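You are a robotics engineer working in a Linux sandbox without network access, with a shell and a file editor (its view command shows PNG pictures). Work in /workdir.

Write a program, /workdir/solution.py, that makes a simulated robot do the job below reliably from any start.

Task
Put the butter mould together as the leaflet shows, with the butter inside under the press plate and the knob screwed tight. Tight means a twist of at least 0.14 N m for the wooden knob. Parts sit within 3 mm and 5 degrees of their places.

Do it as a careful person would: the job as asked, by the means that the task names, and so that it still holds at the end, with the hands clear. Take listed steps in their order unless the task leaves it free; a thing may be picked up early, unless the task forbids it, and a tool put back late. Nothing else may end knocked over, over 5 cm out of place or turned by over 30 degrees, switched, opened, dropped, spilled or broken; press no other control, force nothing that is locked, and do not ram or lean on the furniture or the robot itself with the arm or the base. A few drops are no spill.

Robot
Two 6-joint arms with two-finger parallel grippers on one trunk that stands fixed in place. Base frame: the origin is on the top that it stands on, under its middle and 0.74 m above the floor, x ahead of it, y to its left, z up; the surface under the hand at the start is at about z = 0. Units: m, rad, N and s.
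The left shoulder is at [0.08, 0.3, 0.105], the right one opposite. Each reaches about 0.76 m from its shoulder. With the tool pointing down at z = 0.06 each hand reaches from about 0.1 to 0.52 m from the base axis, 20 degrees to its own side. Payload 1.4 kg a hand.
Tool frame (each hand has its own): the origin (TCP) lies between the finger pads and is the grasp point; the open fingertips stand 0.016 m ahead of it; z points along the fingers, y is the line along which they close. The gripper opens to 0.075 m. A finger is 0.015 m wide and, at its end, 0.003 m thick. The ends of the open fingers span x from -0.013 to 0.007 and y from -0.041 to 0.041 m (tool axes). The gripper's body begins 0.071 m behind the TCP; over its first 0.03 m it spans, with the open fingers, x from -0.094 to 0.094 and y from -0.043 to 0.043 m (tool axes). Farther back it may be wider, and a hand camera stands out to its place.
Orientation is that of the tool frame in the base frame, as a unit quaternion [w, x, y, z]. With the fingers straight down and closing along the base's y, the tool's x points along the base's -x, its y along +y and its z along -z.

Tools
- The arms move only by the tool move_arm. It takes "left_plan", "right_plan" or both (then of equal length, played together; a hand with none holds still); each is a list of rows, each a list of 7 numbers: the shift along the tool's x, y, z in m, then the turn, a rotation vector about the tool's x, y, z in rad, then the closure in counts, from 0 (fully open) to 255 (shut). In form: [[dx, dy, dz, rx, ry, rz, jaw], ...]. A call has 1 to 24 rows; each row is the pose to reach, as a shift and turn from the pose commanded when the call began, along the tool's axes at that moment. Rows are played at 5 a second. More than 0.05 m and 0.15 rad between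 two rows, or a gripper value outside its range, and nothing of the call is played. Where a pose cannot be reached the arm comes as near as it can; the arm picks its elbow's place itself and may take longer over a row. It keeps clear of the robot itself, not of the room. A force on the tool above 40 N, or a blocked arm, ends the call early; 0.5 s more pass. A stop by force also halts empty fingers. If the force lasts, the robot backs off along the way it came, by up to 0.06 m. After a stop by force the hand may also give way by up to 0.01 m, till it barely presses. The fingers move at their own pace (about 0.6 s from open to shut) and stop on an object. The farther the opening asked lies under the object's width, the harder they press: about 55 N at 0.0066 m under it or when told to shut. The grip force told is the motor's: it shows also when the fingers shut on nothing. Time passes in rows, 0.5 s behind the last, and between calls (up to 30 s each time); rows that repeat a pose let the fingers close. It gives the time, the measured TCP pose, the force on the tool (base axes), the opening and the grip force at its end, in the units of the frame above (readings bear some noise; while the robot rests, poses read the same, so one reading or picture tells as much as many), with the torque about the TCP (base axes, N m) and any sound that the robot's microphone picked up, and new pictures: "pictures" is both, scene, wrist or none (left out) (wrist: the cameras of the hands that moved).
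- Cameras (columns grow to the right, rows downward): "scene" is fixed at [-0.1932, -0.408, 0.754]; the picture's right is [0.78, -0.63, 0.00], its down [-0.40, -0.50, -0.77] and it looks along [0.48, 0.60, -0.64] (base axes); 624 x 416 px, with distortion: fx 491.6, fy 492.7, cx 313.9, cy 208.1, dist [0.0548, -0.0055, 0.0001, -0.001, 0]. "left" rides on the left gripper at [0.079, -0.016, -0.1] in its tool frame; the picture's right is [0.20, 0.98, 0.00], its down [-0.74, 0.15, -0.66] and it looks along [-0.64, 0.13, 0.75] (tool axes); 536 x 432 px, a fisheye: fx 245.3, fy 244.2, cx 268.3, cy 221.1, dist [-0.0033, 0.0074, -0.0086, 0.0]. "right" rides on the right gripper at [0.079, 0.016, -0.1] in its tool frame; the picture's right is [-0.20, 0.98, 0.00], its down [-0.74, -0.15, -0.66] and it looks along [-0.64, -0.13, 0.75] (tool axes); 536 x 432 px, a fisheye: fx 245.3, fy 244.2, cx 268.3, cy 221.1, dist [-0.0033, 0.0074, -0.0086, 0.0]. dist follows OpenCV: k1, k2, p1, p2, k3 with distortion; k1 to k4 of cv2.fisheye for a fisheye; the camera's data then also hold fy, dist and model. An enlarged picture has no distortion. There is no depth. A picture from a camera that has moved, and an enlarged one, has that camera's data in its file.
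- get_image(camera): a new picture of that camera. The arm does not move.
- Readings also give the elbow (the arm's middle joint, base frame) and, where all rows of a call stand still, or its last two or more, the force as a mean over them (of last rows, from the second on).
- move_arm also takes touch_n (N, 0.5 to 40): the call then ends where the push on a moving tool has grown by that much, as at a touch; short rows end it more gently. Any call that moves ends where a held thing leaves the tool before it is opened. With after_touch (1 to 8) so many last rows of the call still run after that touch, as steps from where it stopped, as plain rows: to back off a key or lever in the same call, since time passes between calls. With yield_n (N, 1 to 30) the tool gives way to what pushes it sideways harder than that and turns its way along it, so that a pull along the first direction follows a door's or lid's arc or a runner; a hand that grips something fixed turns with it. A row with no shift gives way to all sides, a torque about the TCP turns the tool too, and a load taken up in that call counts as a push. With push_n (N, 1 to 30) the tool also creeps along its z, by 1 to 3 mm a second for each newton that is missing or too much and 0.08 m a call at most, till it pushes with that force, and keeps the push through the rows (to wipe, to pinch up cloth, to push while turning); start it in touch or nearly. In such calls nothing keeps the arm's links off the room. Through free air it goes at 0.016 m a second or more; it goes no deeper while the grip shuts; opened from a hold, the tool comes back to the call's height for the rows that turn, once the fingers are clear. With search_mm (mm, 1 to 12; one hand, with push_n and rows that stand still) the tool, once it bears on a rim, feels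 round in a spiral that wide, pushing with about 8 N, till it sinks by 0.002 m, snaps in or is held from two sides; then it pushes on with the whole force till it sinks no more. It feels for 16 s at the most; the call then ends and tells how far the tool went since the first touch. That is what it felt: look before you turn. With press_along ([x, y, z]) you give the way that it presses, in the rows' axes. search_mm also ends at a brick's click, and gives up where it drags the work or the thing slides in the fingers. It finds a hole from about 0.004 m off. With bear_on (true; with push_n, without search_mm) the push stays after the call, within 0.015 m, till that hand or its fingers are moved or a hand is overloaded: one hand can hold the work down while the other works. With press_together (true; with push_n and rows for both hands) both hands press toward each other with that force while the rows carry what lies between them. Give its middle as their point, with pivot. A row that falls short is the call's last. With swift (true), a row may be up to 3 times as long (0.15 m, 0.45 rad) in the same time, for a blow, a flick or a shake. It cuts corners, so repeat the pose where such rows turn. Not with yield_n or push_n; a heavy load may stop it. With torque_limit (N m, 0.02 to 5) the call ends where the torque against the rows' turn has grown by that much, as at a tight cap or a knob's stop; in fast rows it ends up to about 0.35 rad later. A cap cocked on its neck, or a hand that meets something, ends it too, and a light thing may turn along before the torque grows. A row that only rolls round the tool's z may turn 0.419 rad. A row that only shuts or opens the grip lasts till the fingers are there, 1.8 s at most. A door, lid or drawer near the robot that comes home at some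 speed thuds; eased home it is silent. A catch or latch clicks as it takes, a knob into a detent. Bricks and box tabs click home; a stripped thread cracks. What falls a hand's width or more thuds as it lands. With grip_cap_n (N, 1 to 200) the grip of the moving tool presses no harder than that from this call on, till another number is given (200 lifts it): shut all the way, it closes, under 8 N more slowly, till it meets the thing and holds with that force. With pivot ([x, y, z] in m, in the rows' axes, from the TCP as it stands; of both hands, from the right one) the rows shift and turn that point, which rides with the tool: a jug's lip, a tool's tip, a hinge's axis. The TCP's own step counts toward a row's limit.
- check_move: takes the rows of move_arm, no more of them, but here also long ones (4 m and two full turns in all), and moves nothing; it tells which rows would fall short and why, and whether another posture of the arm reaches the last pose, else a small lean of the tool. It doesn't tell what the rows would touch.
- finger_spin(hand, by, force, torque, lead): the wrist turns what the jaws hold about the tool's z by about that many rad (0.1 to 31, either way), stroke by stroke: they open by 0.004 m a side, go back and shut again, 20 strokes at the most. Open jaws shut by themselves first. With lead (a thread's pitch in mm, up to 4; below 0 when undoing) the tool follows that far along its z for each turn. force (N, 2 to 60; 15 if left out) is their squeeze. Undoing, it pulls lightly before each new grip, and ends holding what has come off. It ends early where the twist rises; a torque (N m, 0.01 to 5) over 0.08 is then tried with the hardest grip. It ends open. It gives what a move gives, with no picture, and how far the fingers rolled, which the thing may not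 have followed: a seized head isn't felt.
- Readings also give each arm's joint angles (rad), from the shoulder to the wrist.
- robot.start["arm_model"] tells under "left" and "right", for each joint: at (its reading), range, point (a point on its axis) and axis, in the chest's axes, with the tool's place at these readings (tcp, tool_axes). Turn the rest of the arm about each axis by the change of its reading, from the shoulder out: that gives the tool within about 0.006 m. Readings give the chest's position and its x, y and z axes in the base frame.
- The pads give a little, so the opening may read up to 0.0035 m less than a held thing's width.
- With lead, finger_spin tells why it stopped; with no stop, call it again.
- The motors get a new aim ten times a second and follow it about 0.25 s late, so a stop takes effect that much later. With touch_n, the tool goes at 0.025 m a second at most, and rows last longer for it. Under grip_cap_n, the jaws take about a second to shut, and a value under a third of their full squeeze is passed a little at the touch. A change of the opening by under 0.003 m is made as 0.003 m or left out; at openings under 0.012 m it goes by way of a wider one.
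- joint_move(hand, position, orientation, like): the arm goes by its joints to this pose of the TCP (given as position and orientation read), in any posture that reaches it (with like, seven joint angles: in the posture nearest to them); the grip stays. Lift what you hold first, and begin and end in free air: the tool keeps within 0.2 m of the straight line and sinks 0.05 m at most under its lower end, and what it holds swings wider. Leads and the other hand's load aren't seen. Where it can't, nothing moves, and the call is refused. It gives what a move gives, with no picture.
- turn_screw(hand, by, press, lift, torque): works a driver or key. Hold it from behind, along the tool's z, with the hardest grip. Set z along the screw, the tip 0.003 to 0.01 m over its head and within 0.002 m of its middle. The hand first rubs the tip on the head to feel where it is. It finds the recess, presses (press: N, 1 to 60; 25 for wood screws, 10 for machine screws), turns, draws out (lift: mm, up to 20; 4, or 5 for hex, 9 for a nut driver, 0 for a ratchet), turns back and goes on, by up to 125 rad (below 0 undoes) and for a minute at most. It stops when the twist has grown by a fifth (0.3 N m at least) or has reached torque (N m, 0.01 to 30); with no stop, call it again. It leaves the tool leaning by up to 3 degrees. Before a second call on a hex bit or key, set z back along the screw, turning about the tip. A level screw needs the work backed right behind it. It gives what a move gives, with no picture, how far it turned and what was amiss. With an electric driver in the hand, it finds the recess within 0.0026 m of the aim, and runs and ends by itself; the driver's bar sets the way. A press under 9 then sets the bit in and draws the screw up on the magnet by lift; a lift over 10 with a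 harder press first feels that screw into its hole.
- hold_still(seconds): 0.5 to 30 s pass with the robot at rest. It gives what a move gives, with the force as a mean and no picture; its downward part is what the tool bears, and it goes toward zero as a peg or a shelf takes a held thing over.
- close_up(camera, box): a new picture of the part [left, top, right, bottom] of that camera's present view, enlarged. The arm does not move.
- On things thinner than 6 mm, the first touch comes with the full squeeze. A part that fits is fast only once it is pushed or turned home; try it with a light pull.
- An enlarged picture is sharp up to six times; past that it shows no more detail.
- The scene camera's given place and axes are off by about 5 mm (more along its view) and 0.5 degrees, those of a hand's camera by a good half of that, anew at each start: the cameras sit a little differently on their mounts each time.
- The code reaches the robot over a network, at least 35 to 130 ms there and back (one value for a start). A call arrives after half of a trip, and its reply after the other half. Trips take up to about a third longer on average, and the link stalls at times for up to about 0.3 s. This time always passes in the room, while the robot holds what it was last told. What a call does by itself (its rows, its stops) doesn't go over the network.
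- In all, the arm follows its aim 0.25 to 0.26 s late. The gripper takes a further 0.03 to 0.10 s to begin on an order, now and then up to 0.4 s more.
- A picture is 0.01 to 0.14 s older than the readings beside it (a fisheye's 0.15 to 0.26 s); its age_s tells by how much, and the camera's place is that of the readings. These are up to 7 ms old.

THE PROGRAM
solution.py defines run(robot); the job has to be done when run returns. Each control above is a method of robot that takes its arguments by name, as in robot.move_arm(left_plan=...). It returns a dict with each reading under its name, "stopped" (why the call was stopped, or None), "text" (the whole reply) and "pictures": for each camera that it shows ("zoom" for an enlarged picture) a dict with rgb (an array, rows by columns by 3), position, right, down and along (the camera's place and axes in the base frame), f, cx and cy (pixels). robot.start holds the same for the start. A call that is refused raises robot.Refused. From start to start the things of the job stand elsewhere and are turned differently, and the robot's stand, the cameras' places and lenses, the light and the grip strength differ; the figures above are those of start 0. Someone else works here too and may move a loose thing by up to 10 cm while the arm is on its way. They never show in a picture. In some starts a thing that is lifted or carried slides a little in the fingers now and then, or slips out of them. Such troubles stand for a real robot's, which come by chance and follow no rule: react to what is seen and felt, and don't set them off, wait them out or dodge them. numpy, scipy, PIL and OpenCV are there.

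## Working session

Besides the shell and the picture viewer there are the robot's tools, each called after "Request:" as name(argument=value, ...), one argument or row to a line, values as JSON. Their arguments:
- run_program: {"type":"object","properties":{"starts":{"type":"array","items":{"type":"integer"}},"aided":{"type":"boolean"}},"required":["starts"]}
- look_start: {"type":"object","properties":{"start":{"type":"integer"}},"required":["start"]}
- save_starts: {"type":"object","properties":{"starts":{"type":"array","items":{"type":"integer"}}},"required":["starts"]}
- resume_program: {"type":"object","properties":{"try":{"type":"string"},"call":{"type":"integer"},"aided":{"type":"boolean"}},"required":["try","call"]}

Start 0 reads:
clock: 0.0
left_position: [0.3991, 0.2962, 0.1018]
left_orientation: [-0.006, 0.001, 1.0, -0.003]
left_wrist_force: [0.6, 0.5, 1.0]
left_ft_torque: [-0.03, -0.03, -0.01]
left_width: 0.0749
left_finger_force: 0.0
left_joint angles: [0.007, 0.447, 0.0, 1.372, 1.337, 1.564, 0.005]
left_elbow: [0.1941, 0.299, 0.3431]
right_position: [0.3986, -0.2959, 0.1187]
right_orientation: [-0.015, 0.0, 1.0, 0.005]
right_wrist_force: [0.7, 0.5, 0.4]
right_ft_torque: [0.0, -0.01, 0.0]
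right_width: 0.0749
right_finger_force: 0.0
right_joint angles: [0.007, 0.463, 0.0, 1.283, 1.426, 1.56, 0.007]
right_elbow: [0.1978, -0.2989, 0.3409]
chest position: [0.0002, 0.0001, 0.1051]
chest axes: [[1.0, 0.0, 0.0], [0.0, 1.0, 0.0], [0.0, 0.0, 1.0]]
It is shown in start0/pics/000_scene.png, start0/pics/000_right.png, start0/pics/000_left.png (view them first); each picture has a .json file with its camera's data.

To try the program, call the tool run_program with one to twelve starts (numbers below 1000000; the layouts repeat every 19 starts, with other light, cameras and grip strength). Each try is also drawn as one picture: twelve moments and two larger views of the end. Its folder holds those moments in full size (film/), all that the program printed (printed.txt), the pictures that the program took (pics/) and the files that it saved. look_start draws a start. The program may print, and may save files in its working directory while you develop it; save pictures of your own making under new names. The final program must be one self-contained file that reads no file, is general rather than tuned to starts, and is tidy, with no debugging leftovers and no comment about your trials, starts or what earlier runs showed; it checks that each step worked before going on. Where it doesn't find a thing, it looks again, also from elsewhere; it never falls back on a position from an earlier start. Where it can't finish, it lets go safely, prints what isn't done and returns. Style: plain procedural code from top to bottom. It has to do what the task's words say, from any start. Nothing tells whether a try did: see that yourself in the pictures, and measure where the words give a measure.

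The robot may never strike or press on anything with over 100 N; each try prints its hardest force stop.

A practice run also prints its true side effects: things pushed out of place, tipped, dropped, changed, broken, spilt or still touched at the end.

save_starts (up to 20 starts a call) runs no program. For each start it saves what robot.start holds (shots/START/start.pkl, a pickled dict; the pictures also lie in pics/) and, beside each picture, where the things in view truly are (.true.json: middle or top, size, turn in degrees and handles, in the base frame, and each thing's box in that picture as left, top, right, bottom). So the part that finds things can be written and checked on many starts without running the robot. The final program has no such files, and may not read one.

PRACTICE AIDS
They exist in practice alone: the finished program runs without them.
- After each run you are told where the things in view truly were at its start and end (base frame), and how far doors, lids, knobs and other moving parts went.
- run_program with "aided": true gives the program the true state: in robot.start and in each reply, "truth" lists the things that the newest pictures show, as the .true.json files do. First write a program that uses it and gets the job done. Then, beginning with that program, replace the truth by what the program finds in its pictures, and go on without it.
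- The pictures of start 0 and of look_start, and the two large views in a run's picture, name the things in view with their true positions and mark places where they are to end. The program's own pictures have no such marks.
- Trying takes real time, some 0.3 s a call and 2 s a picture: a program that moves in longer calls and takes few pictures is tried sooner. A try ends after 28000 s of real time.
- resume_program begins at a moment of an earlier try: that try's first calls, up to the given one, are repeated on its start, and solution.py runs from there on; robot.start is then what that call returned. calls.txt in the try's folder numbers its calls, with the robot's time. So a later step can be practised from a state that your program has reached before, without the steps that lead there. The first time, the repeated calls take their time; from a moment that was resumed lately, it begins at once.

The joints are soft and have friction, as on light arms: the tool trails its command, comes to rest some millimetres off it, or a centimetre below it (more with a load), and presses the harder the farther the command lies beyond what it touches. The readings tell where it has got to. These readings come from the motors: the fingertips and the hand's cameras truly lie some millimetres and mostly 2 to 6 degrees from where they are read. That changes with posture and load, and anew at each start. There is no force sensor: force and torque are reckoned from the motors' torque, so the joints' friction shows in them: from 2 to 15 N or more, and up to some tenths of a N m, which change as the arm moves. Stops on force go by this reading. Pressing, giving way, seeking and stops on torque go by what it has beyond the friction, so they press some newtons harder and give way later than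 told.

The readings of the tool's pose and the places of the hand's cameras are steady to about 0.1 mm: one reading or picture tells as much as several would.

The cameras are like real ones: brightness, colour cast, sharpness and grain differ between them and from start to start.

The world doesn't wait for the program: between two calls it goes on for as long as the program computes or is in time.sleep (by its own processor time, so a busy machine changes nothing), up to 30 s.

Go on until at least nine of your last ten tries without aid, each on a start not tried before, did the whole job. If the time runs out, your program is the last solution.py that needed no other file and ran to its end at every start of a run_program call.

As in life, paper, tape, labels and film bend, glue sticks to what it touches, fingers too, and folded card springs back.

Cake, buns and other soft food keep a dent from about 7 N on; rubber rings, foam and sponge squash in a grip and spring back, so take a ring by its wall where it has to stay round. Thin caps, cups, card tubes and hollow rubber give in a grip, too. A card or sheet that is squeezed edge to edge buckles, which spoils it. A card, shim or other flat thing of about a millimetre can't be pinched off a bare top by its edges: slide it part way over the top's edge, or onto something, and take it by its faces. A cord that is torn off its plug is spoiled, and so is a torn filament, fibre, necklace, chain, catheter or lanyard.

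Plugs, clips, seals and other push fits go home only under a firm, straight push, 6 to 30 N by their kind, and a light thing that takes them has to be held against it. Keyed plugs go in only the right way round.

```bash
cd /workdir; ls -laR . | head -50; cat start0/pics/*.json
```

```text
.:
total 16
drwxr-xr-x  4 agent agent 4096 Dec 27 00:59 .
drwxr-xr-x 22 root  root  4096 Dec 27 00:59 ..
drwxr-xr-x  2 agent agent 4096 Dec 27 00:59 pics
drwxr-xr-x  3 agent agent 4096 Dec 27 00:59 start0

./pics:
total 8
drwxr-xr-x 2 agent agent 4096 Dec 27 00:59 .
drwxr-xr-x 4 agent agent 4096 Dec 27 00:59 ..

./start0:
total 12
drwxr-xr-x 3 agent agent 4096 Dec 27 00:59 .
drwxr-xr-x 4 agent agent 4096 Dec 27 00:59 ..
drwxr-xr-x 2 agent agent 4096 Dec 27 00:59 pics

./start0/pics:
total 984
drwxr-xr-x 2 agent agent   4096 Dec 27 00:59 .
drwxr-xr-x 3 agent agent   4096 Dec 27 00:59 ..
-rw-r--r-- 1 agent agent    273 Jan  1  1970 000_left.json
-rw-r--r-- 1 agent agent 325373 Jan  1  1970 000_left.png
-rw-r--r-- 1 agent agent    273 Jan  1  1970 000_right.json
-rw-r--r-- 1 agent agent 295714 Jan  1  1970 000_right.png
-rw-r--r-- 1 agent agent    274 Jan  1  1970 000_scene.json
-rw-r--r-- 1 agent agent 359797 Jan  1  1970 000_scene.png
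{"position": [0.3217, 0.2811, 0.2032], "right": [-0.2008, 0.9796, -0.0029], "down": [0.7471, 0.1552, 0.6463], "along": [0.6335, 0.1276, -0.7631], "f": 245.3, "cx": 268.3, "cy": 221.1, "fy": 244.2, "dist": [-0.0033, 0.0074, -0.0086, 0.0], "model": "fisheye", "age_s": 0.233}{"position": [0.3232, -0.2799, 0.2216], "right": [0.2043, 0.9789, 0.0044], "down": [0.7578, -0.161, 0.6324], "along": [0.6198, -0.1259, -0.7746], "f": 245.3, "cx": 268.3, "cy": 221.1, "fy": 244.2, "dist": [-0.0033, 0.0074, -0.0086, 0.0], "model": "fisheye", "age_s": 0.229}{"position": [-0.1932, -0.408, 0.754], "right": [0.7781, -0.6281, 0.0], "down": [-0.4029, -0.4991, -0.7672], "along": [0.4819, 0.597, -0.6414], "f": 491.6, "cx": 313.9, "cy": 208.1, "fy": 492.7, "dist": [0.0548, -0.0055, 0.0001, -0.001, 0], "model": "radial", "age_s": 0.05}
```

View /workdir/start0/pics/000_scene.png

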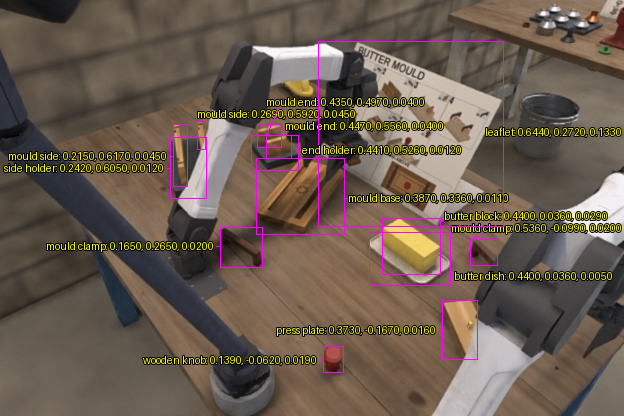

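View /workdir/start0/pics/000_right.png

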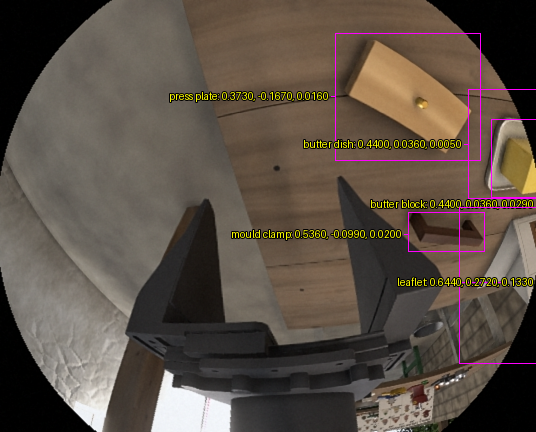

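View /workdir/start0/pics/000_left.png

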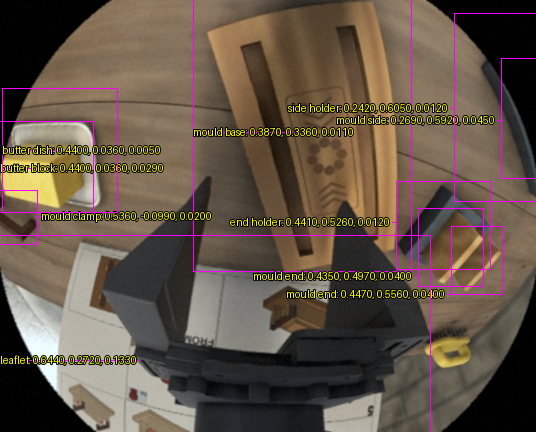

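Request:
save_starts(
  starts=[0,1,2,3,4,5,6,7,8,9,10,11,12,13,14,15,16,17,18],
)

```text
shots/0: start.pkl, pics/000_scene.true.json, pics/000_right.true.json, pics/000_left.true.json
shots/1: start.pkl, pics/000_scene.true.json, pics/000_right.true.json, pics/000_left.true.json
shots/2: start.pkl, pics/000_scene.true.json, pics/000_right.true.json, pics/000_left.true.json
shots/3: start.pkl, pics/000_scene.true.json, pics/000_right.true.json, pics/000_left.true.json
shots/4: start.pkl, pics/000_scene.true.json, pics/000_right.true.json, pics/000_left.true.json
shots/5: start.pkl, pics/000_scene.true.json, pics/000_right.true.json, pics/000_left.true.json
shots/6: start.pkl, pics/000_scene.true.json, pics/000_right.true.json, pics/000_left.true.json
shots/7: start.pkl, pics/000_scene.true.json, pics/000_right.true.json, pics/000_left.true.json
shots/8: start.pkl, pics/000_scene.true.json, pics/000_right.true.json, pics/000_left.true.json
shots/9: start.pkl, pics/000_scene.true.json, pics/000_right.true.json, pics/000_left.true.json
shots/10: start.pkl, pics/000_scene.true.json, pics/000_right.true.json, pics/000_left.true.json
shots/11: start.pkl, pics/000_scene.true.json, pics/000_right.true.json, pics/000_left.true.json
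shots/12: start.pkl, pics/000_scene.true.json, pics/000_right.true.json, pics/000_left.true.json
shots/13: start.pkl, pics/000_scene.true.json, pics/000_right.true.json, pics/000_left.true.json
shots/14: start.pkl, pics/000_scene.true.json, pics/000_right.true.json, pics/000_left.true.json
shots/15: start.pkl, pics/000_scene.true.json, pics/000_right.true.json, pics/000_left.true.json
shots/16: start.pkl, pics/000_scene.true.json, pics/000_right.true.json, pics/000_left.true.json
shots/17: start.pkl, pics/000_scene.true.json, pics/000_right.true.json, pics/000_left.true.json
shots/18: start.pkl, pics/000_scene.true.json, pics/000_right.true.json, pics/000_left.true.json
```

```bash
cd /workdir; nproc; free -g; python3 -V; python3 -c "import cv2,scipy,numpy;print(cv2.__version__,scipy.__version__,numpy.__version__)"; pip list 2>/dev/null | head -50; which gcc g++ cc
```

```text
2
               total        used        free      shared  buff/cache   available
Mem:               3           0           3           0           0           3
Swap:              0           0           0
Python 3.13.15
4.12.0 1.16.1 2.3.5which: no gcc in (/usr/local/sbin:/usr/local/bin:/usr/sbin:/usr/bin:/sbin:/bin)
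which: no g++ in (/usr/local/sbin:/usr/local/bin:/usr/sbin:/usr/bin:/sbin:/bin)
which: no cc in (/usr/local/sbin:/usr/local/bin:/usr/sbin:/usr/bin:/sbin:/bin)
```

```bash
cd /workdir; cat shots/0/pics/000_scene.true.json; echo; python3 -c "
import pickle
s=pickle.load(open('shots/0/start.pkl','rb'))
for k,v in s.items():
    if k=='pictures':
        for c,p in v.items(): print(c,{a:(b if a!='rgb' else b.shape) for a,b in p.items()})
    else: print(k,repr(v))
"; ls shots/0/pics
```

```text
{"time_s": 0.0, "things": [{"name": "mould base", "centre": [0.387, 0.336, 0.011], "size": [0.24, 0.124, 0.022], "yaw": 26.0, "tilt": 0, "foot_top_z": [0.0, 0.022], "box": [256, 158, 344, 234]}, {"name": "mould side", "centre": [0.215, 0.617, 0.045], "size": [0.2, 0.014, 0.07], "yaw": 66.0, "tilt": 0, "foot_top_z": [0.01, 0.08], "box": [173, 124, 187, 186]}, {"name": "mould end", "centre": [0.447, 0.556, 0.04], "size": [0.012, 0.065, 0.06], "yaw": -102.0, "tilt": 0, "foot_top_z": [0.01, 0.07], "box": [257, 124, 281, 147]}, {"name": "mould clamp", "centre": [0.165, 0.265, 0.02], "size": [0.014, 0.11, 0.04], "yaw": -169.0, "tilt": 0, "foot_top_z": [0.0, 0.04], "box": [220, 227, 262, 267]}, {"name": "mould side", "centre": [0.269, 0.592, 0.045], "size": [0.2, 0.014, 0.07], "yaw": 66.0, "tilt": 0, "foot_top_z": [0.01, 0.08], "box": [197, 121, 205, 149]}, {"name": "mould end", "centre": [0.435, 0.497, 0.04], "size": [0.012, 0.065, 0.06], "yaw": -102.0, "tilt": 0, "foot_top_z": [0.01, 0.07], "box": [266, 135, 291, 158]}, {"name": "mould clamp", "centre": [0.536, -0.099, 0.02], "size": [0.014, 0.11, 0.04], "yaw": -16.0, "tilt": 0, "foot_top_z": [0.0, 0.04], "box": [470, 239, 497, 265]}, {"name": "butter block", "centre": [0.44, 0.036, 0.029], "size": [0.114, 0.05, 0.05], "yaw": -90.0, "tilt":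 0, "foot_top_z": [0.004, 0.054], "box": [382, 218, 440, 274]}, {"name": "press plate", "centre": [0.373, -0.167, 0.016], "size": [0.118, 0.054, 0.032], "yaw": 59.0, "tilt": 0, "foot_top_z": [0.0, 0.032], "box": [442, 300, 477, 359]}, {"name": "wooden knob", "centre": [0.139, -0.062, 0.019], "size": [0.032, 0.032, 0.038], "yaw": -21.0, "tilt": 0, "foot_top_z": [0.0, 0.038], "box": [323, 346, 343, 372]}, {"name": "leaflet", "centre": [0.644, 0.272, 0.133], "size": [0.42, 0.193, 0.265], "yaw": -88.0, "tilt": 0, "foot_top_z": [0.0, 0.265], "box": [318, 41, 503, 226]}, {"name": "end holder", "centre": [0.441, 0.526, 0.012], "size": [0.11, 0.09, 0.024], "yaw": -102.0, "tilt": 0, "foot_top_z": [0.0, 0.024], "box": [251, 135, 298, 170]}, {"name": "butter dish", "centre": [0.44, 0.036, 0.005], "size": [0.16, 0.1, 0.009], "yaw": -90.0, "tilt": 0, "foot_top_z": [0.0, 0.009], "box": [369, 232, 450, 285]}, {"name": "side holder", "centre": [0.242, 0.605, 0.012], "size": [0.23, 0.11, 0.024], "yaw": -114.0, "tilt": 0, "foot_top_z": [0.0, 0.024], "box": [170, 137, 206, 198]}]}
stopped None
text 'clock: 0.0\nleft_position: [0.3991, 0.2962, 0.1018]\nleft_orientation: [-0.006, 0.001, 1.0, -0.003]\nleft_wrist_force: [0.6, 0.5, 1.0]\nleft_ft_torque: [-0.03, -0.03, -0.01]\nleft_width: 0.0749\nleft_finger_force: 0.0\nleft_joint angles: [0.007, 0.447, 0.0, 1.372, 1.337, 1.564, 0.005]\nleft_elbow: [0.1941, 0.299, 0.3431]\nright_position: [0.3986, -0.2959, 0.1187]\nright_orientation: [-0.015, 0.0, 1.0, 0.005]\nright_wrist_force: [0.7, 0.5, 0.4]\nright_ft_torque: [0.0, -0.01, 0.0]\nright_width: 0.0749\nright_finger_force: 0.0\nright_joint angles: [0.007, 0.463, 0.0, 1.283, 1.426, 1.56, 0.007]\nright_elbow: [0.1978, -0.2989, 0.3409]\nchest position: [0.0002, 0.0001, 0.1051]\nchest axes: [[1.0, 0.0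, 0.0], [0.0, 1.0, 0.0], [0.0, 0.0, 1.0]]'
clock 0.0
left_position [0.3991, 0.2962, 0.1018]
left_orientation [-0.006, 0.001, 1.0, -0.003]
left_wrist_force [0.6, 0.5, 1.0]
left_ft_torque [-0.03, -0.03, -0.01]
left_width 0.0749
left_finger_force 0.0
left_joint angles [0.007, 0.447, 0.0, 1.372, 1.337, 1.564, 0.005]
left_elbow [0.1941, 0.299, 0.3431]
right_position [0.3986, -0.2959, 0.1187]
right_orientation [-0.015, 0.0, 1.0, 0.005]
right_wrist_force [0.7, 0.5, 0.4]
right_ft_torque [0.0, -0.01, 0.0]
right_width 0.0749
right_finger_force 0.0
right_joint angles [0.007, 0.463, 0.0, 1.283, 1.426, 1.56, 0.007]
right_elbow [0.1978, -0.2989, 0.3409]
chest position [0.0002, 0.0001, 0.1051]
chest axes [[1.0, 0.0, 0.0], [0.0, 1.0, 0.0], [0.0, 0.0, 1.0]]
scene {'position': array([-0.1932, -0.408 ,  0.754 ]), 'right': array([ 0.7781, -0.6281,  0.    ]), 'down': array([-0.4029, -0.4991, -0.7672]), 'along': array([ 0.4819,  0.597 , -0.6414]), 'f': 491.6, 'cx': 313.9, 'cy': 208.1, 'fy': 492.7, 'dist': array([ 0.0548, -0.0055,  0.0001, -0.001 ,  0.    ]), 'model': 'radial', 'age_s': 0.05, 'rgb': (416, 624, 3)}
right {'position': array([ 0.3232, -0.2799,  0.2216]), 'right': array([0.2043, 0.9789, 0.0044]), 'down': array([ 0.7578, -0.161 ,  0.6324]), 'along': array([ 0.6198, -0.1259, -0.7746]), 'f': 245.3, 'cx': 268.3, 'cy': 221.1, 'fy': 244.2, 'dist': array([-0.0033,  0.0074, -0.0086,  0.    ]), 'model': 'fisheye', 'age_s': 0.229, 'rgb': (432, 536, 3)}
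left {'position': array([0.3217, 0.2811, 0.2032]), 'right': array([-0.2008,  0.9796, -0.0029]), 'down': array([0.7471, 0.1552, 0.6463]), 'along': array([ 0.6335,  0.1276, -0.7631]), 'f': 245.3, 'cx': 268.3, 'cy': 221.1, 'fy': 244.2, 'dist': array([-0.0033,  0.0074, -0.0086,  0.    ]), 'model': 'fisheye', 'age_s': 0.233, 'rgb': (432, 536, 3)}
arm_model {'left': {'at': [0.00733, 0.44611, 0.0, 1.37148, 1.33622, 1.56416, 0.00593], 'range': [[-2.58309, 3.01942], [-1.53589, 2.05949], [0.0, 0.0], [0.03491, 3.05433], [-1.53589, 1.53589], [0.03491, 3.10669], [-2.05949, 2.05949]], 'point': [[0.06, 0.3, -0.0409], [0.08, 0.2998, 0.0], [0.08, 0.2998, 0.0], [0.1939, 0.299, 0.2382], [0.4461, 0.2971, 0.2365], [0.4847, 0.2968, 0.162], [0.4448, 0.2969, 0.1272]], 'axis': [[0.0, 0.0, -1.0], [0.0074, 1.0, 0.0], [0.0, 0.0, 0.0], [0.0074, 1.0, 0.0], [0.0074, 1.0, 0.0], [0.9999, -0.0074, -0.0124], [0.0124, 0.0065, 0.9999]], 'slides': [False, False, False, False, False, False, False], 'tcp': [0.3992, 0.2961, -0.0033], 'tool_axes': [[-0.9999, 0.0015, 0.0124], [0.0014, 1.0, -0.0065], [-0.0124, -0.0065, -0.9999]]}, 'right': {'at': [0.00628, 0.46321, 0.0, 1.28247, 1.42524, 1.5605, 0.00698], 'range': [[-2.58309, 3.01942], [-1.53589, 2.05949], [0.0, 0.0], [0.03491, 3.05433], [-1.53589, 1.53589], [0.03491, 3.10669], [-2.05949, 2.05949]], 'point': [[0.06, -0.3, -0.0409], [0.08, -0.2998, 0.0], [0.08, -0.2998, 0.0], [0.198, -0.2991, 0.2362], [0.4497, -0.2975, 0.2526], [0.487, -0.2973, 0.1775], [0.4465, -0.2972, 0.1434]], 'axis': [[0.0, 0.0, 1.0], [-0.0063, 1.0, 0.0], [0.0, 0.0, 0.0], [-0.0063, 1.0, 0.0], [-0.0063, 1.0, 0.0], [-0.9995, -0.0063, 0.0295], [-0.0296, 0.0101, -0.9995]], 'slides': [False, False, False, False, False, False, False], 'tcp': [0.3986, -0.2959, 0.0138], 'tool_axes': [[-0.9996, 0.0007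, 0.0296], [0.001, 1.0, 0.0101], [-0.0296, 0.0101, -0.9995]]}}
000_left.json
000_left.png
000_left.true.json
000_right.json
000_right.png
000_right.true.json
000_scene.json
000_scene.png
000_scene.true.json
```

```bash
cd /workdir; python3 -c "
import pickle,numpy as np
from PIL import Image
ims=[pickle.load(open(f'shots/{i}/start.pkl','rb'))['pictures']['scene']['rgb'] for i in range(19)]
ims.append(ims[0]*0)
for k in range(0,20,6):
    a=ims[k:k+6]
    while len(a)<6:a.append(ims[0]*0)
    Image.fromarray(np.vstack([np.hstack(a[i:i+2]) for i in (0,2,4)])).save(f'pics/m{k}.png')
"
```

```text
(no output)
```

View /workdir/pics/m0.png

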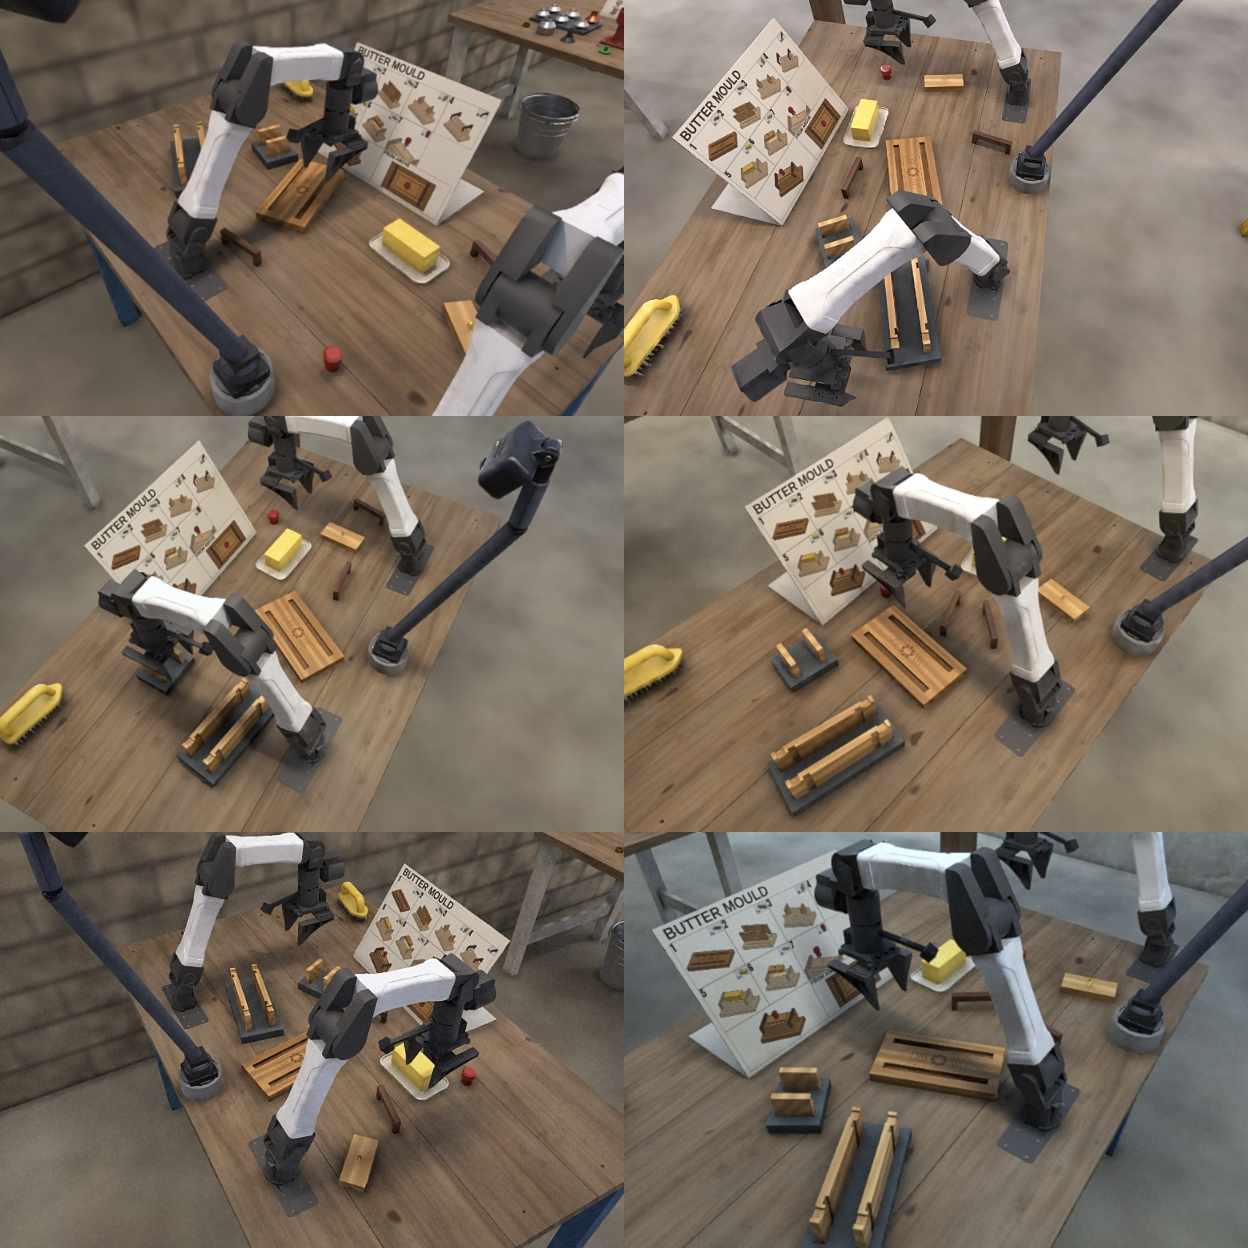

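View /workdir/pics/m6.png

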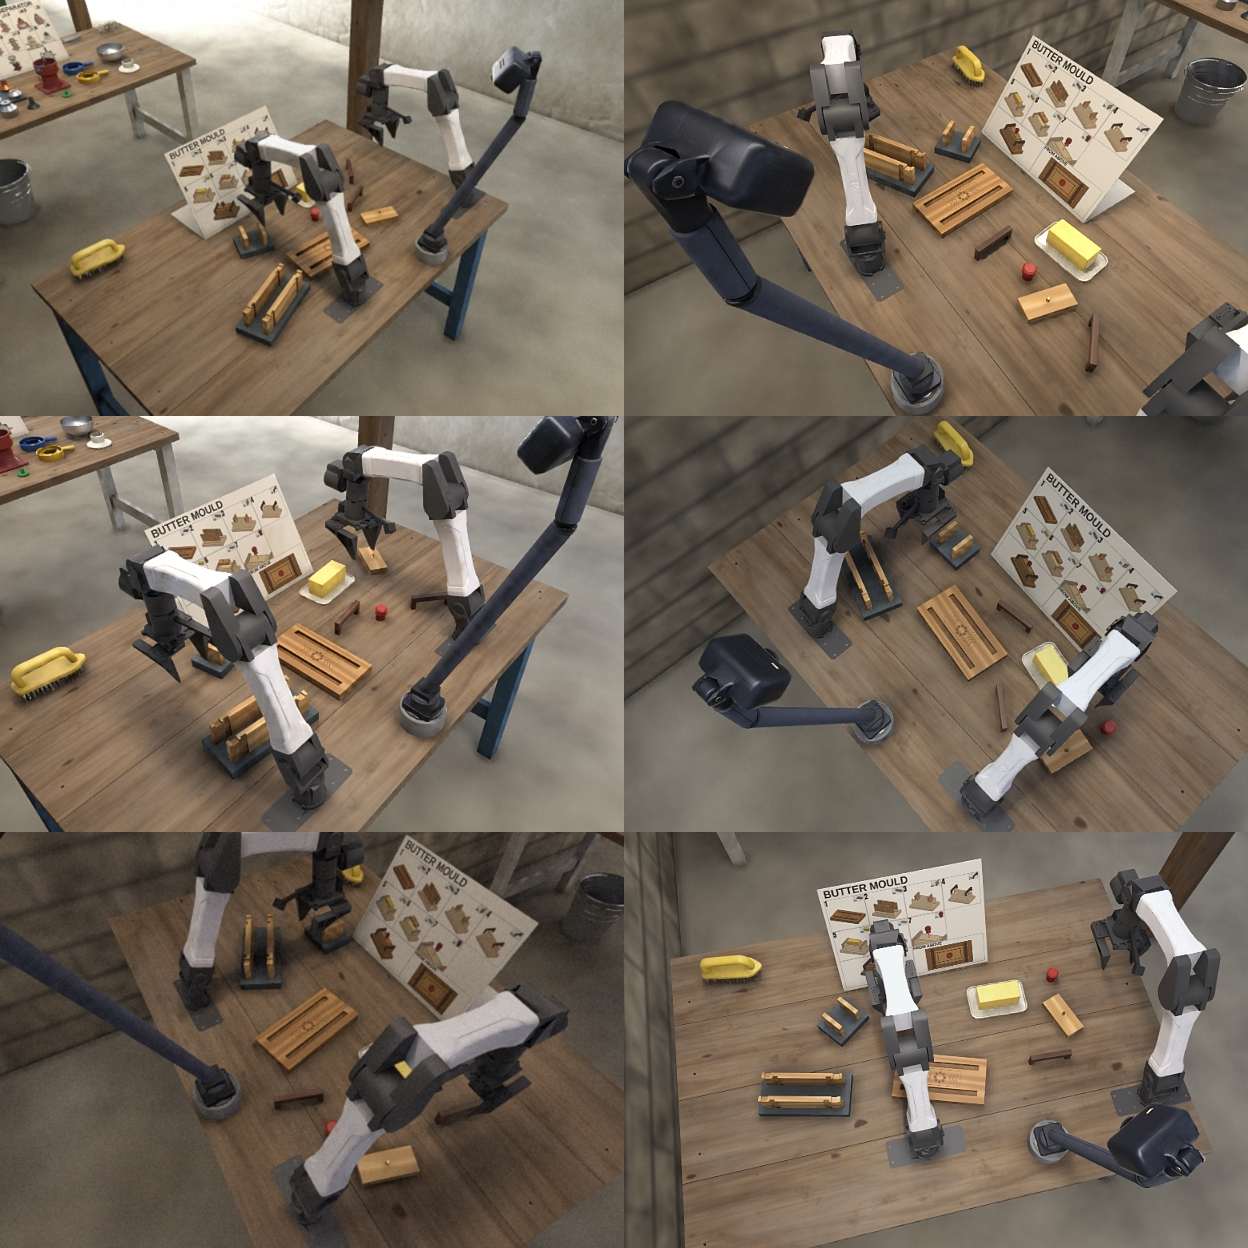

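```bash
cd /workdir; cat > tr.py <<'E'
import json,glob
def truth(i):
    d={}
    for c in ('scene','left','right'):
        for t in json.load(open(f'shots/{i}/pics/000_{c}.true.json'))['things']:
            d[(t['name'],tuple(t['centre']))]=t
    return list(d.values())
if __name__=='__main__':
  for i in range(19):
    print('---',i)
    T=sorted(truth(i),key=lambda t:t['name'])
    print('; '.join(f"{t['name'].replace('mould ','')} {t['centre'][0]:.2f},{t['centre'][1]:.2f},{t['yaw']:.0f}" for t in T))
  S={}
  for i in range(19):
    for t in truth(i): S.setdefault(t['name'],set()).add(tuple(t['size']))
  for k,v in S.items(): print(k,v)
E
python3 tr.py
```

```text
--- 0
butter block 0.44,0.04,-90; butter dish 0.44,0.04,-90; end holder 0.44,0.53,-102; leaflet 0.64,0.27,-88; base 0.39,0.34,26; clamp 0.17,0.27,-169; clamp 0.54,-0.10,-16; end 0.45,0.56,-102; end 0.43,0.50,-102; side 0.21,0.62,66; side 0.27,0.59,66; press plate 0.37,-0.17,59; side holder 0.24,0.60,-114; wooden knob 0.14,-0.06,-21
--- 1
butter block 0.47,-0.09,-87; butter dish 0.47,-0.09,-87; end holder 0.41,0.29,-57; leaflet 0.65,0.06,-94; base 0.30,0.06,-70; clamp 0.44,0.11,-3; clamp 0.11,-0.09,-102; end 0.40,0.32,-57; end 0.43,0.27,-57; side 0.19,0.41,111; side 0.25,0.43,111; press plate 0.29,-0.31,14; scrubbing brush 0.71,0.57,-96; side holder 0.22,0.42,-69; wooden knob 0.47,-0.31,-165
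--- 2
butter block 0.39,-0.17,-95; butter dish 0.39,-0.17,-95; end holder 0.47,0.29,-92; leaflet 0.62,-0.00,-93; base 0.23,0.05,-31; clamp 0.20,-0.15,-173; clamp 0.24,-0.42,-102; end 0.47,0.32,-92; end 0.47,0.26,-92; side 0.21,0.36,81; side 0.27,0.35,81; press plate 0.27,-0.30,-4; scrubbing brush 0.66,0.52,-96; side holder 0.24,0.35,-99; wooden knob 0.49,-0.27,109
--- 3
butter block 0.40,0.01,-78; butter dish 0.40,0.01,-78; end holder 0.50,0.54,-100; leaflet 0.66,0.24,-88; base 0.35,0.38,175; clamp 0.35,0.23,22; clamp 0.26,0.20,-132; end 0.50,0.57,-100; end 0.49,0.51,-100; side 0.26,0.63,76; side 0.32,0.62,76; press plate 0.18,0.02,-8; side holder 0.29,0.63,-104; wooden knob 0.51,0.28,-9
--- 4
butter block 0.46,-0.21,-86; butter dish 0.46,-0.21,-86; end holder 0.43,0.18,-65; leaflet 0.67,0.05,-91; base 0.23,-0.05,-173; clamp 0.34,-0.28,-13; clamp 0.48,0.02,27; end 0.41,0.20,-65; end 0.44,0.15,-65; side 0.18,0.19,78; side 0.24,0.17,78; press plate 0.21,-0.36,-137; scrubbing brush 0.71,0.47,-96; side holder 0.21,0.18,-102; wooden knob 0.56,-0.29,172
--- 5
butter block 0.45,0.04,-91; butter dish 0.45,0.04,-91; end holder 0.42,0.53,-55; leaflet 0.64,0.33,-93; base 0.28,0.31,-157; clamp 0.16,0.12,78; clamp 0.32,0.11,128; end 0.40,0.56,-55; end 0.44,0.51,-55; side 0.19,0.58,116; side 0.25,0.61,116; press plate 0.14,-0.09,15; side holder 0.22,0.60,-64; wooden knob 0.32,-0.10,43
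--- 6
butter block 0.48,0.03,-88; butter dish 0.48,0.03,-88; end holder 0.43,0.35,-115; leaflet 0.66,0.23,-91; base 0.24,0.21,81; clamp 0.34,-0.04,-163; clamp 0.46,-0.15,48; end 0.45,0.38,-115; end 0.42,0.32,-115; side 0.17,0.48,106; side 0.23,0.49,106; press plate 0.22,-0.03,-118; side holder 0.20,0.49,-74; wooden knob 0.38,0.12,100
--- 7
butter block 0.47,0.06,-85; butter dish 0.47,0.06,-85; end holder 0.47,0.50,-58; base 0.36,0.33,3; clamp 0.34,-0.13,-51; clamp 0.33,0.17,-86; end 0.45,0.53,-58; end 0.48,0.48,-58; side 0.23,0.53,117; side 0.28,0.56,117; press plate 0.33,-0.01,-16; side holder 0.25,0.54,-63; wooden knob 0.34,0.06,-174
--- 8
butter block 0.47,-0.23,-85; butter dish 0.47,-0.23,-85; end holder 0.47,0.17,-79; leaflet 0.65,-0.05,-92; base 0.29,0.02,-179; clamp 0.33,-0.14,9; clamp 0.20,-0.35,141; end 0.47,0.20,-79; end 0.48,0.14,-79; side 0.20,0.26,84; side 0.27,0.25,84; press plate 0.45,-0.41,-34; scrubbing brush 0.71,0.47,-96; side holder 0.23,0.26,-96; wooden knob 0.27,-0.22,131
--- 9
butter block 0.42,-0.21,-103; butter dish 0.42,-0.21,-103; end holder 0.49,0.23,-90; leaflet 0.62,-0.07,-95; base 0.32,0.03,82; clamp 0.26,-0.18,-37; clamp 0.46,-0.03,-174; end 0.49,0.26,-90; end 0.48,0.20,-90; side 0.22,0.33,72; side 0.27,0.31,72; press plate 0.30,-0.36,-12; scrubbing brush 0.71,0.47,-96; side holder 0.24,0.32,-108; wooden knob 0.41,-0.39,143
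--- 10
butter block 0.38,-0.13,-88; butter dish 0.38,-0.13,-88; end holder 0.48,0.34,-86; leaflet 0.66,0.10,-87; base 0.27,0.07,14; clamp 0.15,-0.10,-109; clamp 0.44,-0.30,78; end 0.48,0.37,-86; end 0.49,0.31,-86; side 0.25,0.37,63; side 0.30,0.34,63; press plate 0.23,-0.31,-18; scrubbing brush 0.71,0.57,-96; side holder 0.28,0.35,-117; wooden knob 0.18,-0.20,-140
--- 11
butter block 0.42,0.02,-93; butter dish 0.42,0.02,-93; end holder 0.44,0.45,-52; leaflet 0.64,0.22,-90; base 0.22,0.23,-108; clamp 0.42,0.26,-87; clamp 0.21,-0.07,177; end 0.42,0.47,-52; end 0.46,0.43,-52; side 0.23,0.58,77; side 0.29,0.57,77; press plate 0.33,-0.14,19; side holder 0.26,0.57,-103; wooden knob 0.45,-0.15,-153
--- 12
butter block 0.44,-0.08,-63; butter dish 0.44,-0.08,-63; end holder 0.43,0.36,-124; base 0.30,0.15,-17; clamp 0.24,-0.18,-126; clamp 0.35,-0.34,33; end 0.45,0.38,-124; end 0.41,0.33,-124; side 0.21,0.39,116; side 0.26,0.41,116; press plate 0.47,-0.36,-133; side holder 0.24,0.40,-64; wooden knob 0.30,-0.05,-130
--- 13
butter block 0.43,-0.22,-83; butter dish 0.43,-0.22,-83; end holder 0.44,0.24,-81; leaflet 0.66,0.01,-88; base 0.20,0.01,-96; clamp 0.24,-0.24,116; clamp 0.39,0.01,78; end 0.44,0.27,-81; end 0.45,0.21,-81; side 0.26,0.33,86; side 0.32,0.33,86; press plate 0.37,-0.41,-125; scrubbing brush 0.71,0.47,-96; side holder 0.29,0.33,-94; wooden knob 0.52,-0.34,69
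--- 14
butter block 0.47,-0.11,-90; butter dish 0.47,-0.11,-90; end holder 0.45,0.23,-79; leaflet 0.66,0.13,-84; base 0.24,0.09,-176; clamp 0.48,0.05,-170; clamp 0.18,-0.14,-82; end 0.44,0.26,-79; end 0.45,0.20,-79; side 0.22,0.30,121; side 0.27,0.33,121; press plate 0.38,-0.32,-40; scrubbing brush 0.71,0.57,-96; side holder 0.25,0.32,-59; wooden knob 0.62,-0.16,-86
--- 15
butter block 0.47,0.01,-93; butter dish 0.47,0.01,-93; end holder 0.49,0.37,-55; leaflet 0.67,0.25,-89; base 0.26,0.28,-18; clamp 0.35,0.12,70; clamp 0.34,0.05,-112; end 0.47,0.40,-55; end 0.51,0.35,-55; side 0.30,0.55,97; side 0.36,0.56,97; press plate 0.44,-0.19,77; side holder 0.33,0.55,-83; wooden knob 0.24,-0.13,15
--- 16
butter block 0.40,-0.39,-79; butter dish 0.40,-0.39,-79; end holder 0.39,0.12,-81; leaflet 0.65,-0.06,-92; base 0.25,-0.08,-178; clamp 0.30,-0.54,-43; clamp 0.19,-0.22,3; end 0.39,0.15,-81; end 0.40,0.09,-81; side 0.19,0.18,79; side 0.25,0.17,79; press plate 0.17,-0.45,102; scrubbing brush 0.71,0.37,-96; side holder 0.22,0.17,-101; wooden knob 0.42,-0.20,40
--- 17
butter block 0.46,-0.22,-90; butter dish 0.46,-0.22,-90; end holder 0.46,0.23,-84; leaflet 0.67,-0.06,-94; base 0.30,0.01,-156; clamp 0.19,-0.16,-81; clamp 0.19,-0.42,88; end 0.45,0.26,-84; end 0.46,0.20,-84; side 0.23,0.30,114; side 0.29,0.32,114; press plate 0.48,-0.38,-20; scrubbing brush 0.71,0.47,-96; side holder 0.26,0.31,-66; wooden knob 0.29,-0.15,57
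--- 18
butter block 0.43,-0.03,-86; butter dish 0.43,-0.03,-86; end holder 0.44,0.44,-94; base 0.22,0.12,178; clamp 0.23,-0.01,-89; clamp 0.52,-0.09,-176; end 0.44,0.47,-94; end 0.44,0.41,-94; side 0.22,0.46,83; side 0.28,0.45,83; press plate 0.27,-0.14,-128; side holder 0.25,0.46,-97; wooden knob 0.57,-0.16,-100
mould base {(0.24, 0.124, 0.022)}
mould side {(0.2, 0.014, 0.07)}
mould end {(0.012, 0.065, 0.06)}
mould clamp {(0.014, 0.11, 0.04)}
butter block {(0.114, 0.05, 0.05)}
press plate {(0.118, 0.054, 0.032)}
wooden knob {(0.032, 0.032, 0.038)}
leaflet {(0.42, 0.193, 0.265)}
end holder {(0.11, 0.09, 0.024)}
butter dish {(0.16, 0.1, 0.009)}
side holder {(0.23, 0.11, 0.024)}
scrubbing brush {(0.163, 0.063, 0.084)}
```

```bash
cd /workdir; cat > solution.py <<'E'
import numpy as np
from PIL import Image
def run(robot):
    T=robot.start['truth']
    print(T)
    for i,t in enumerate(T if isinstance(T,list) else []):
        print(t)
    boxes=[[400,60,490,130],[350,20,550,225]]
    import json
    things = T['things'] if isinstance(T,dict) and 'things' in T else T
E
python3 - <<'E'
import json
for s in (7,5,11):
    for t in json.load(open(f'/workdir/shots/{s}/pics/000_scene.true.json'))['things']: print(s,t['name'],t['box'])
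E
```

```text
7 mould base [288, 163, 390, 239]
7 mould side [240, 147, 292, 186]
7 mould end [318, 120, 331, 147]
7 mould clamp [460, 313, 477, 373]
7 mould side [239, 130, 302, 171]
7 mould end [338, 126, 351, 154]
7 mould clamp [350, 225, 389, 261]
7 butter block [422, 219, 477, 272]
7 press plate [392, 283, 454, 324]
7 wooden knob [398, 263, 413, 281]
7 side holder [241, 162, 310, 198]
7 end holder [311, 130, 357, 163]
7 butter dish [410, 222, 484, 282]
5 mould base [245, 199, 381, 270]
5 mould side [228, 279, 275, 418]
5 mould end [146, 261, 191, 285]
5 mould clamp [420, 190, 439, 215]
5 mould side [185, 275, 240, 413]
5 mould end [155, 235, 198, 259]
5 mould clamp [327, 159, 368, 179]
5 butter block [298, 107, 343, 153]
5 press plate [435, 141, 494, 172]
5 wooden knob [398, 116, 403, 127]
5 leaflet [27, 14, 269, 247]
5 end holder [142, 246, 208, 302]
5 butter dish [287, 124, 351, 161]
5 side holder [175, 290, 288, 418]
11 mould base [268, 222, 363, 275]
11 mould side [134, 263, 220, 277]
11 mould end [198, 180, 221, 205]Traceback (most recent call last):
  File "<stdin>", line 3, in <module>
KeyError: 'box'
```

Request:
look_start(
  start=7,
)

```text
clock: 0.0
left_position: [0.186, 0.6283, 0.1159]
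left_orientation: [-0.003, -0.003, 1.0, 0.009]
left_wrist_force: [0.5, -0.1, 0.2]
left_ft_torque: [-0.01, -0.03, 0.03]
left_width: 0.0751
left_finger_force: 0.1
left_joint angles: [-1.087, 0.368, 0.0, 1.426, 1.337, 1.585, -1.08]
left_elbow: [0.1131, 0.402, 0.351]
right_position: [0.3988, -0.2967, 0.1176]
right_orientation: [-0.015, 0.001, 1.0, 0.003]
right_wrist_force: [0.7, 0.0, -0.2]
right_ft_torque: [0.0, -0.02, -0.05]
right_width: 0.0751
right_finger_force: 0.0
right_joint angles: [0.007, 0.463, 0.0, 1.286, 1.422, 1.566, 0.009]
right_elbow: [0.1978, -0.299, 0.3408]
chest position: [0.0002, 0.0001, 0.1051]
chest axes: [[1.0, 0.0, 0.0], [0.0, 1.0, 0.0], [0.0, 0.0, 1.0]]
pictures: runs/002_start7/pics/000_scene.png, runs/002_start7/pics/000_right.png, runs/002_start7/pics/000_left.png
```

```bash
cd /workdir; cat > solution.py <<'E'
import numpy as np
from PIL import Image
def run(robot):
    print(robot.start['truth'])
    for b in ([355,15,545,225],[365,30,460,125],[440,70,540,170],[360,95,455,190],[410,130,505,225],[280,150,400,250],[225,115,325,205],[300,110,370,170],[380,250,490,380],[340,215,400,270]):
        r=robot.close_up(camera='scene',box=b)
        print(r['text'], {k:(v.shape if k=='rgb' else v) for k,v in r['pictures']['zoom'].items()})
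E
```

```text
(no output)
```

Request:
run_program(
  starts=[7],
  aided=true,
)

```text
start 7: the program ran to its end; ended at 1 s after 10 calls; force stops 0; side effects: none; picture: runs/003_start7/film.png
truly, at the start (base frame, m): mould base middle [0.356, 0.331, 0.011], turned 3.0 degrees; mould side middle [0.227, 0.528, 0.045], turned 117.0 degrees; mould end middle [0.449, 0.529, 0.04], turned -58.0 degrees; mould clamp middle [0.337, -0.133, 0.02], turned -51.0 degrees; mould side middle [0.281, 0.556, 0.045], turned 117.0 degrees; mould end middle [0.48, 0.478, 0.04], turned -58.0 degrees; mould clamp middle [0.327, 0.171, 0.02], turned -86.0 degrees; butter block middle [0.472, 0.057, 0.029], turned -85.0 degrees; press plate middle [0.327, -0.014, 0.016], turned -16.0 degrees; wooden knob middle [0.342, 0.063, 0.019], turned -174.0 degrees; side holder middle [0.254, 0.542, 0.012], turned -63.0 degrees; end holder middle [0.465, 0.503, 0.012], turned -58.0 degrees; butter dish middle [0.472, 0.057, 0.005], turned -85.0 degrees
truly, at the end (base frame, m): mould base middle [0.356, 0.331, 0.011], turned 3.0 degrees; mould side middle [0.227, 0.528, 0.045], turned 117.0 degrees; mould end middle [0.449, 0.529, 0.04], turned -58.0 degrees; mould clamp middle [0.337, -0.133, 0.02], turned -51.0 degrees; mould side middle [0.281, 0.556, 0.045], turned 117.0 degrees; mould end middle [0.48, 0.478, 0.04], turned -58.0 degrees; mould clamp middle [0.327, 0.171, 0.02], turned -86.0 degrees; butter block middle [0.472, 0.057, 0.029], turned -85.0 degrees; press plate middle [0.327, -0.014, 0.016], turned -16.0 degrees; wooden knob middle [0.342, 0.063, 0.019], turned -174.0 degrees; side holder middle [0.254, 0.542, 0.012], turned -63.0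 degrees; end holder middle [0.465, 0.503, 0.012], turned -58.0 degrees; butter dish middle [0.472, 0.057, 0.005], turned -85.0 degrees
y': 777.4, 'age_s': 0.019, 'rgb': (414, 624, 3)}
4.18 times; it has an f, cx and cy of its own {'position': array([-0.1303, -0.2624,  0.8936]), 'right': array([ 0.8211, -0.5708,  0.    ]), 'down': array([-0.4373, -0.6291, -0.6426]), 'along': array([ 0.3668,  0.5277, -0.7662]), 'f': 1855.4, 'cx': -416.4, 'cy': 570.7, 'age_s': 0.03, 'rgb': (414, 624, 3)}
4.38 times; it has an f, cx and cy of its own {'position': array([-0.1303, -0.2624,  0.8936]), 'right': array([ 0.8211, -0.5708,  0.    ]), 'down': array([-0.4373, -0.6291, -0.6426]), 'along': array([ 0.3668,  0.5277, -0.7662]), 'f': 1944.7, 'cx': -96.6, 'cy': 492.3, 'age_s': 0.017, 'rgb': (414, 624, 3)}
4.38 times; it has an f, cx and cy of its own {'position': array([-0.1303, -0.2624,  0.8936]), 'right': array([ 0.8211, -0.5708,  0.    ]), 'down': array([-0.4373, -0.6291, -0.6426]), 'along': array([ 0.3668,  0.5277, -0.7662]), 'f': 1944.7, 'cx': -313.1, 'cy': 340.1, 'age_s': 0.037, 'rgb': (414, 624, 3)}
4.15 times; it has an f, cx and cy of its own {'position': array([-0.1303, -0.2624,  0.8936]), 'right': array([ 0.8211, -0.5708,  0.    ]), 'down': array([-0.4373, -0.6291, -0.6426]), 'along': array([ 0.3668,  0.5277, -0.7662]), 'f': 1843.6, 'cx': 203.7, 'cy': 240.3, 'age_s': 0.024, 'rgb': (414, 624, 3)}
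4.62 times; it has an f, cx and cy of its own {'position': array([-0.1303, -0.2624,  0.8936]), 'right': array([ 0.8211, -0.5708,  0.    ]), 'down': array([-0.4373, -0.6291, -0.6426]), 'along': array([ 0.3668,  0.5277, -0.7662]), 'f': 2052.0, 'cx': 491.2, 'cy': 428.2, 'age_s': 0.044, 'rgb': (414, 624, 3)}
6.93 times; it has an f, cx and cy of its own {'position': array([-0.1303, -0.2624,  0.8936]), 'right': array([ 0.8211, -0.5708,  0.    ]), 'down': array([-0.4373, -0.6291, -0.6426]), 'along': array([ 0.3668,  0.5277, -0.7662]), 'f': 3076.7, 'cx': 165.8, 'cy': 676.8, 'age_s': 0.041, 'rgb': (414, 624, 3)}
3.22 times; it has an f, cx and cy of its own {'position': array([-0.1303, -0.2624,  0.8936]), 'right': array([ 0.8211, -0.5708,  0.    ]), 'down': array([-0.4373, -0.6291, -0.6426]), 'along': array([ 0.3668,  0.5277, -0.7662]), 'f': 1429.5, 'cx': -75.3, 'cy': -133.6, 'age_s': 0.028, 'rgb': (414, 624, 3)}
7.55 times; it has an f, cx and cy of its own {'position': array([-0.1303, -0.2624,  0.8936]), 'right': array([ 0.8211, -0.5708,  0.    ]), 'down': array([-0.4373, -0.6291, -0.6426]), 'along': array([ 0.3668,  0.5277, -0.7662]), 'f': 3349.5, 'cx': -111.0, 'cy': -51.8, 'age_s': 0.048, 'rgb': (414, 624, 3)}
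```

```bash
cd /workdir; ls runs/003_start7 runs/003_start7/*/; head -c 1500 runs/003_start7/printed.txt; cat runs/003_start7/calls.txt
cat > mont.py <<'E'
import sys,numpy as np
from PIL import Image
def mont(files,out,cols=2,scale=1.0):
    ims=[Image.open(f).convert('RGB') if isinstance(f,str) else Image.fromarray(f) for f in files]
    if scale!=1: ims=[i.resize((int(i.width*scale),int(i.height*scale)),Image.LANCZOS) for i in ims]
    w=max(i.width for i in ims);h=max(i.height for i in ims)
    rows=(len(ims)+cols-1)//cols
    M=Image.new('RGB',(w*cols,h*rows))
    for k,i in enumerate(ims): M.paste(i,(w*(k%cols),h*(k//cols)))
    M.save(out)
if __name__=='__main__':
    mont(sys.argv[4:],sys.argv[1],int(sys.argv[2]),float(sys.argv[3]))
E
P=runs/003_start7/pics; python3 mont.py pics/a.png 2 1 $(ls $P/*zoom*.png | sed -n 2,5p);python3 mont.py pics/b.png 2 1 $(ls $P/*zoom*.png | sed -n '1p;6,10p')
```

```text
runs/003_start7:
calls.txt
film
film.png
pics
printed.txt
solution.py

runs/003_start7/film/:
00_0s.png
01_0s.png
02_0s.png
03_0s.png
04_0s.png
05_0s.png
06_1s.png
07_1s.png
08_1s.png
09_1s.png
10_1s.png
11_1s.png

runs/003_start7/pics/:
000_left.json
000_left.png
000_right.json
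000_right.png
000_scene.json
000_scene.png
001_zoom.json
001_zoom.png
002_zoom.json
002_zoom.png
003_zoom.json
003_zoom.png
004_zoom.json
004_zoom.png
005_zoom.json
005_zoom.png
006_zoom.json
006_zoom.png
007_zoom.json
007_zoom.png
008_zoom.json
008_zoom.png
009_zoom.json
009_zoom.png
010_zoom.json
010_zoom.png
[{'name': 'mould base', 'centre': [0.356, 0.331, 0.011], 'size': [0.24, 0.124, 0.022], 'yaw': 3.0, 'tilt': 0, 'foot_top_z': [0.0, 0.022]}, {'name': 'mould side', 'centre': [0.227, 0.528, 0.045], 'size': [0.2, 0.014, 0.07], 'yaw': 117.0, 'tilt': 0, 'foot_top_z': [0.01, 0.08]}, {'name': 'mould end', 'centre': [0.449, 0.529, 0.04], 'size': [0.012, 0.065, 0.06], 'yaw': -58.0, 'tilt': 0, 'foot_top_z': [0.01, 0.07]}, {'name': 'mould clamp', 'centre': [0.337, -0.133, 0.02], 'size': [0.014, 0.11, 0.04], 'yaw': -51.0, 'tilt': 0, 'foot_top_z': [0.0, 0.04]}, {'name': 'mould side', 'centre': [0.281, 0.556, 0.045], 'size': [0.2, 0.014, 0.07], 'yaw': 117.0, 'tilt': 0, 'foot_top_z': [0.01, 0.08]}, {'name': 'mould end', 'centre': [0.48, 0.478, 0.04], 'size': [0.012, 0.065, 0.06], 'yaw': -58.0, 'tilt': 0, 'foot_top_z': [0.01, 0.07]}, {'name': 'mould clamp', 'centre': [0.327, 0.171, 0.02], 'size': [0.014, 0.11, 0.04], 'yaw': -86.0, 'tilt': 0, 'foot_top_z': [0.0, 0.04]}, {'name': 'butter block', 'centre': [0.472, 0.057, 0.029], 'size': [0.114, 0.05, 0.05], 'yaw': -85.0, 'tilt': 0, 'foot_top_z': [0.004, 0.054]}, {'name': 'press plate', 'centre': [0.327, -0.014, 0.016], 'size': [0.118, 0.054, 0.032], 'yaw': -16.0, 'tilt': 0, 'foot_top_z': [0.0, 0.032]}, {'name': 'wooden knob', 'centre': [0.342, 0.063, 0.019], 'size': [0.032, 0.032, 0.038], 'yaw': -174.0, 'tilt': 0, 'foot_top_z': [0.0, 0.038]}, {'name': 'side holder', 'centre': [0.254, 0.542, 0.012], 'size': [0.23, 0.11, 0.024], 'yaw':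 -63.0, 'til1 0.1 s close_up
2 0.2 s close_up
3 0.3 s close_up
4 0.4 s close_up
5 0.6 s close_up
6 0.7 s close_up
7 0.8 s close_up
8 0.9 s close_up
9 1.0 s close_up
10 1.2 s close_up
```

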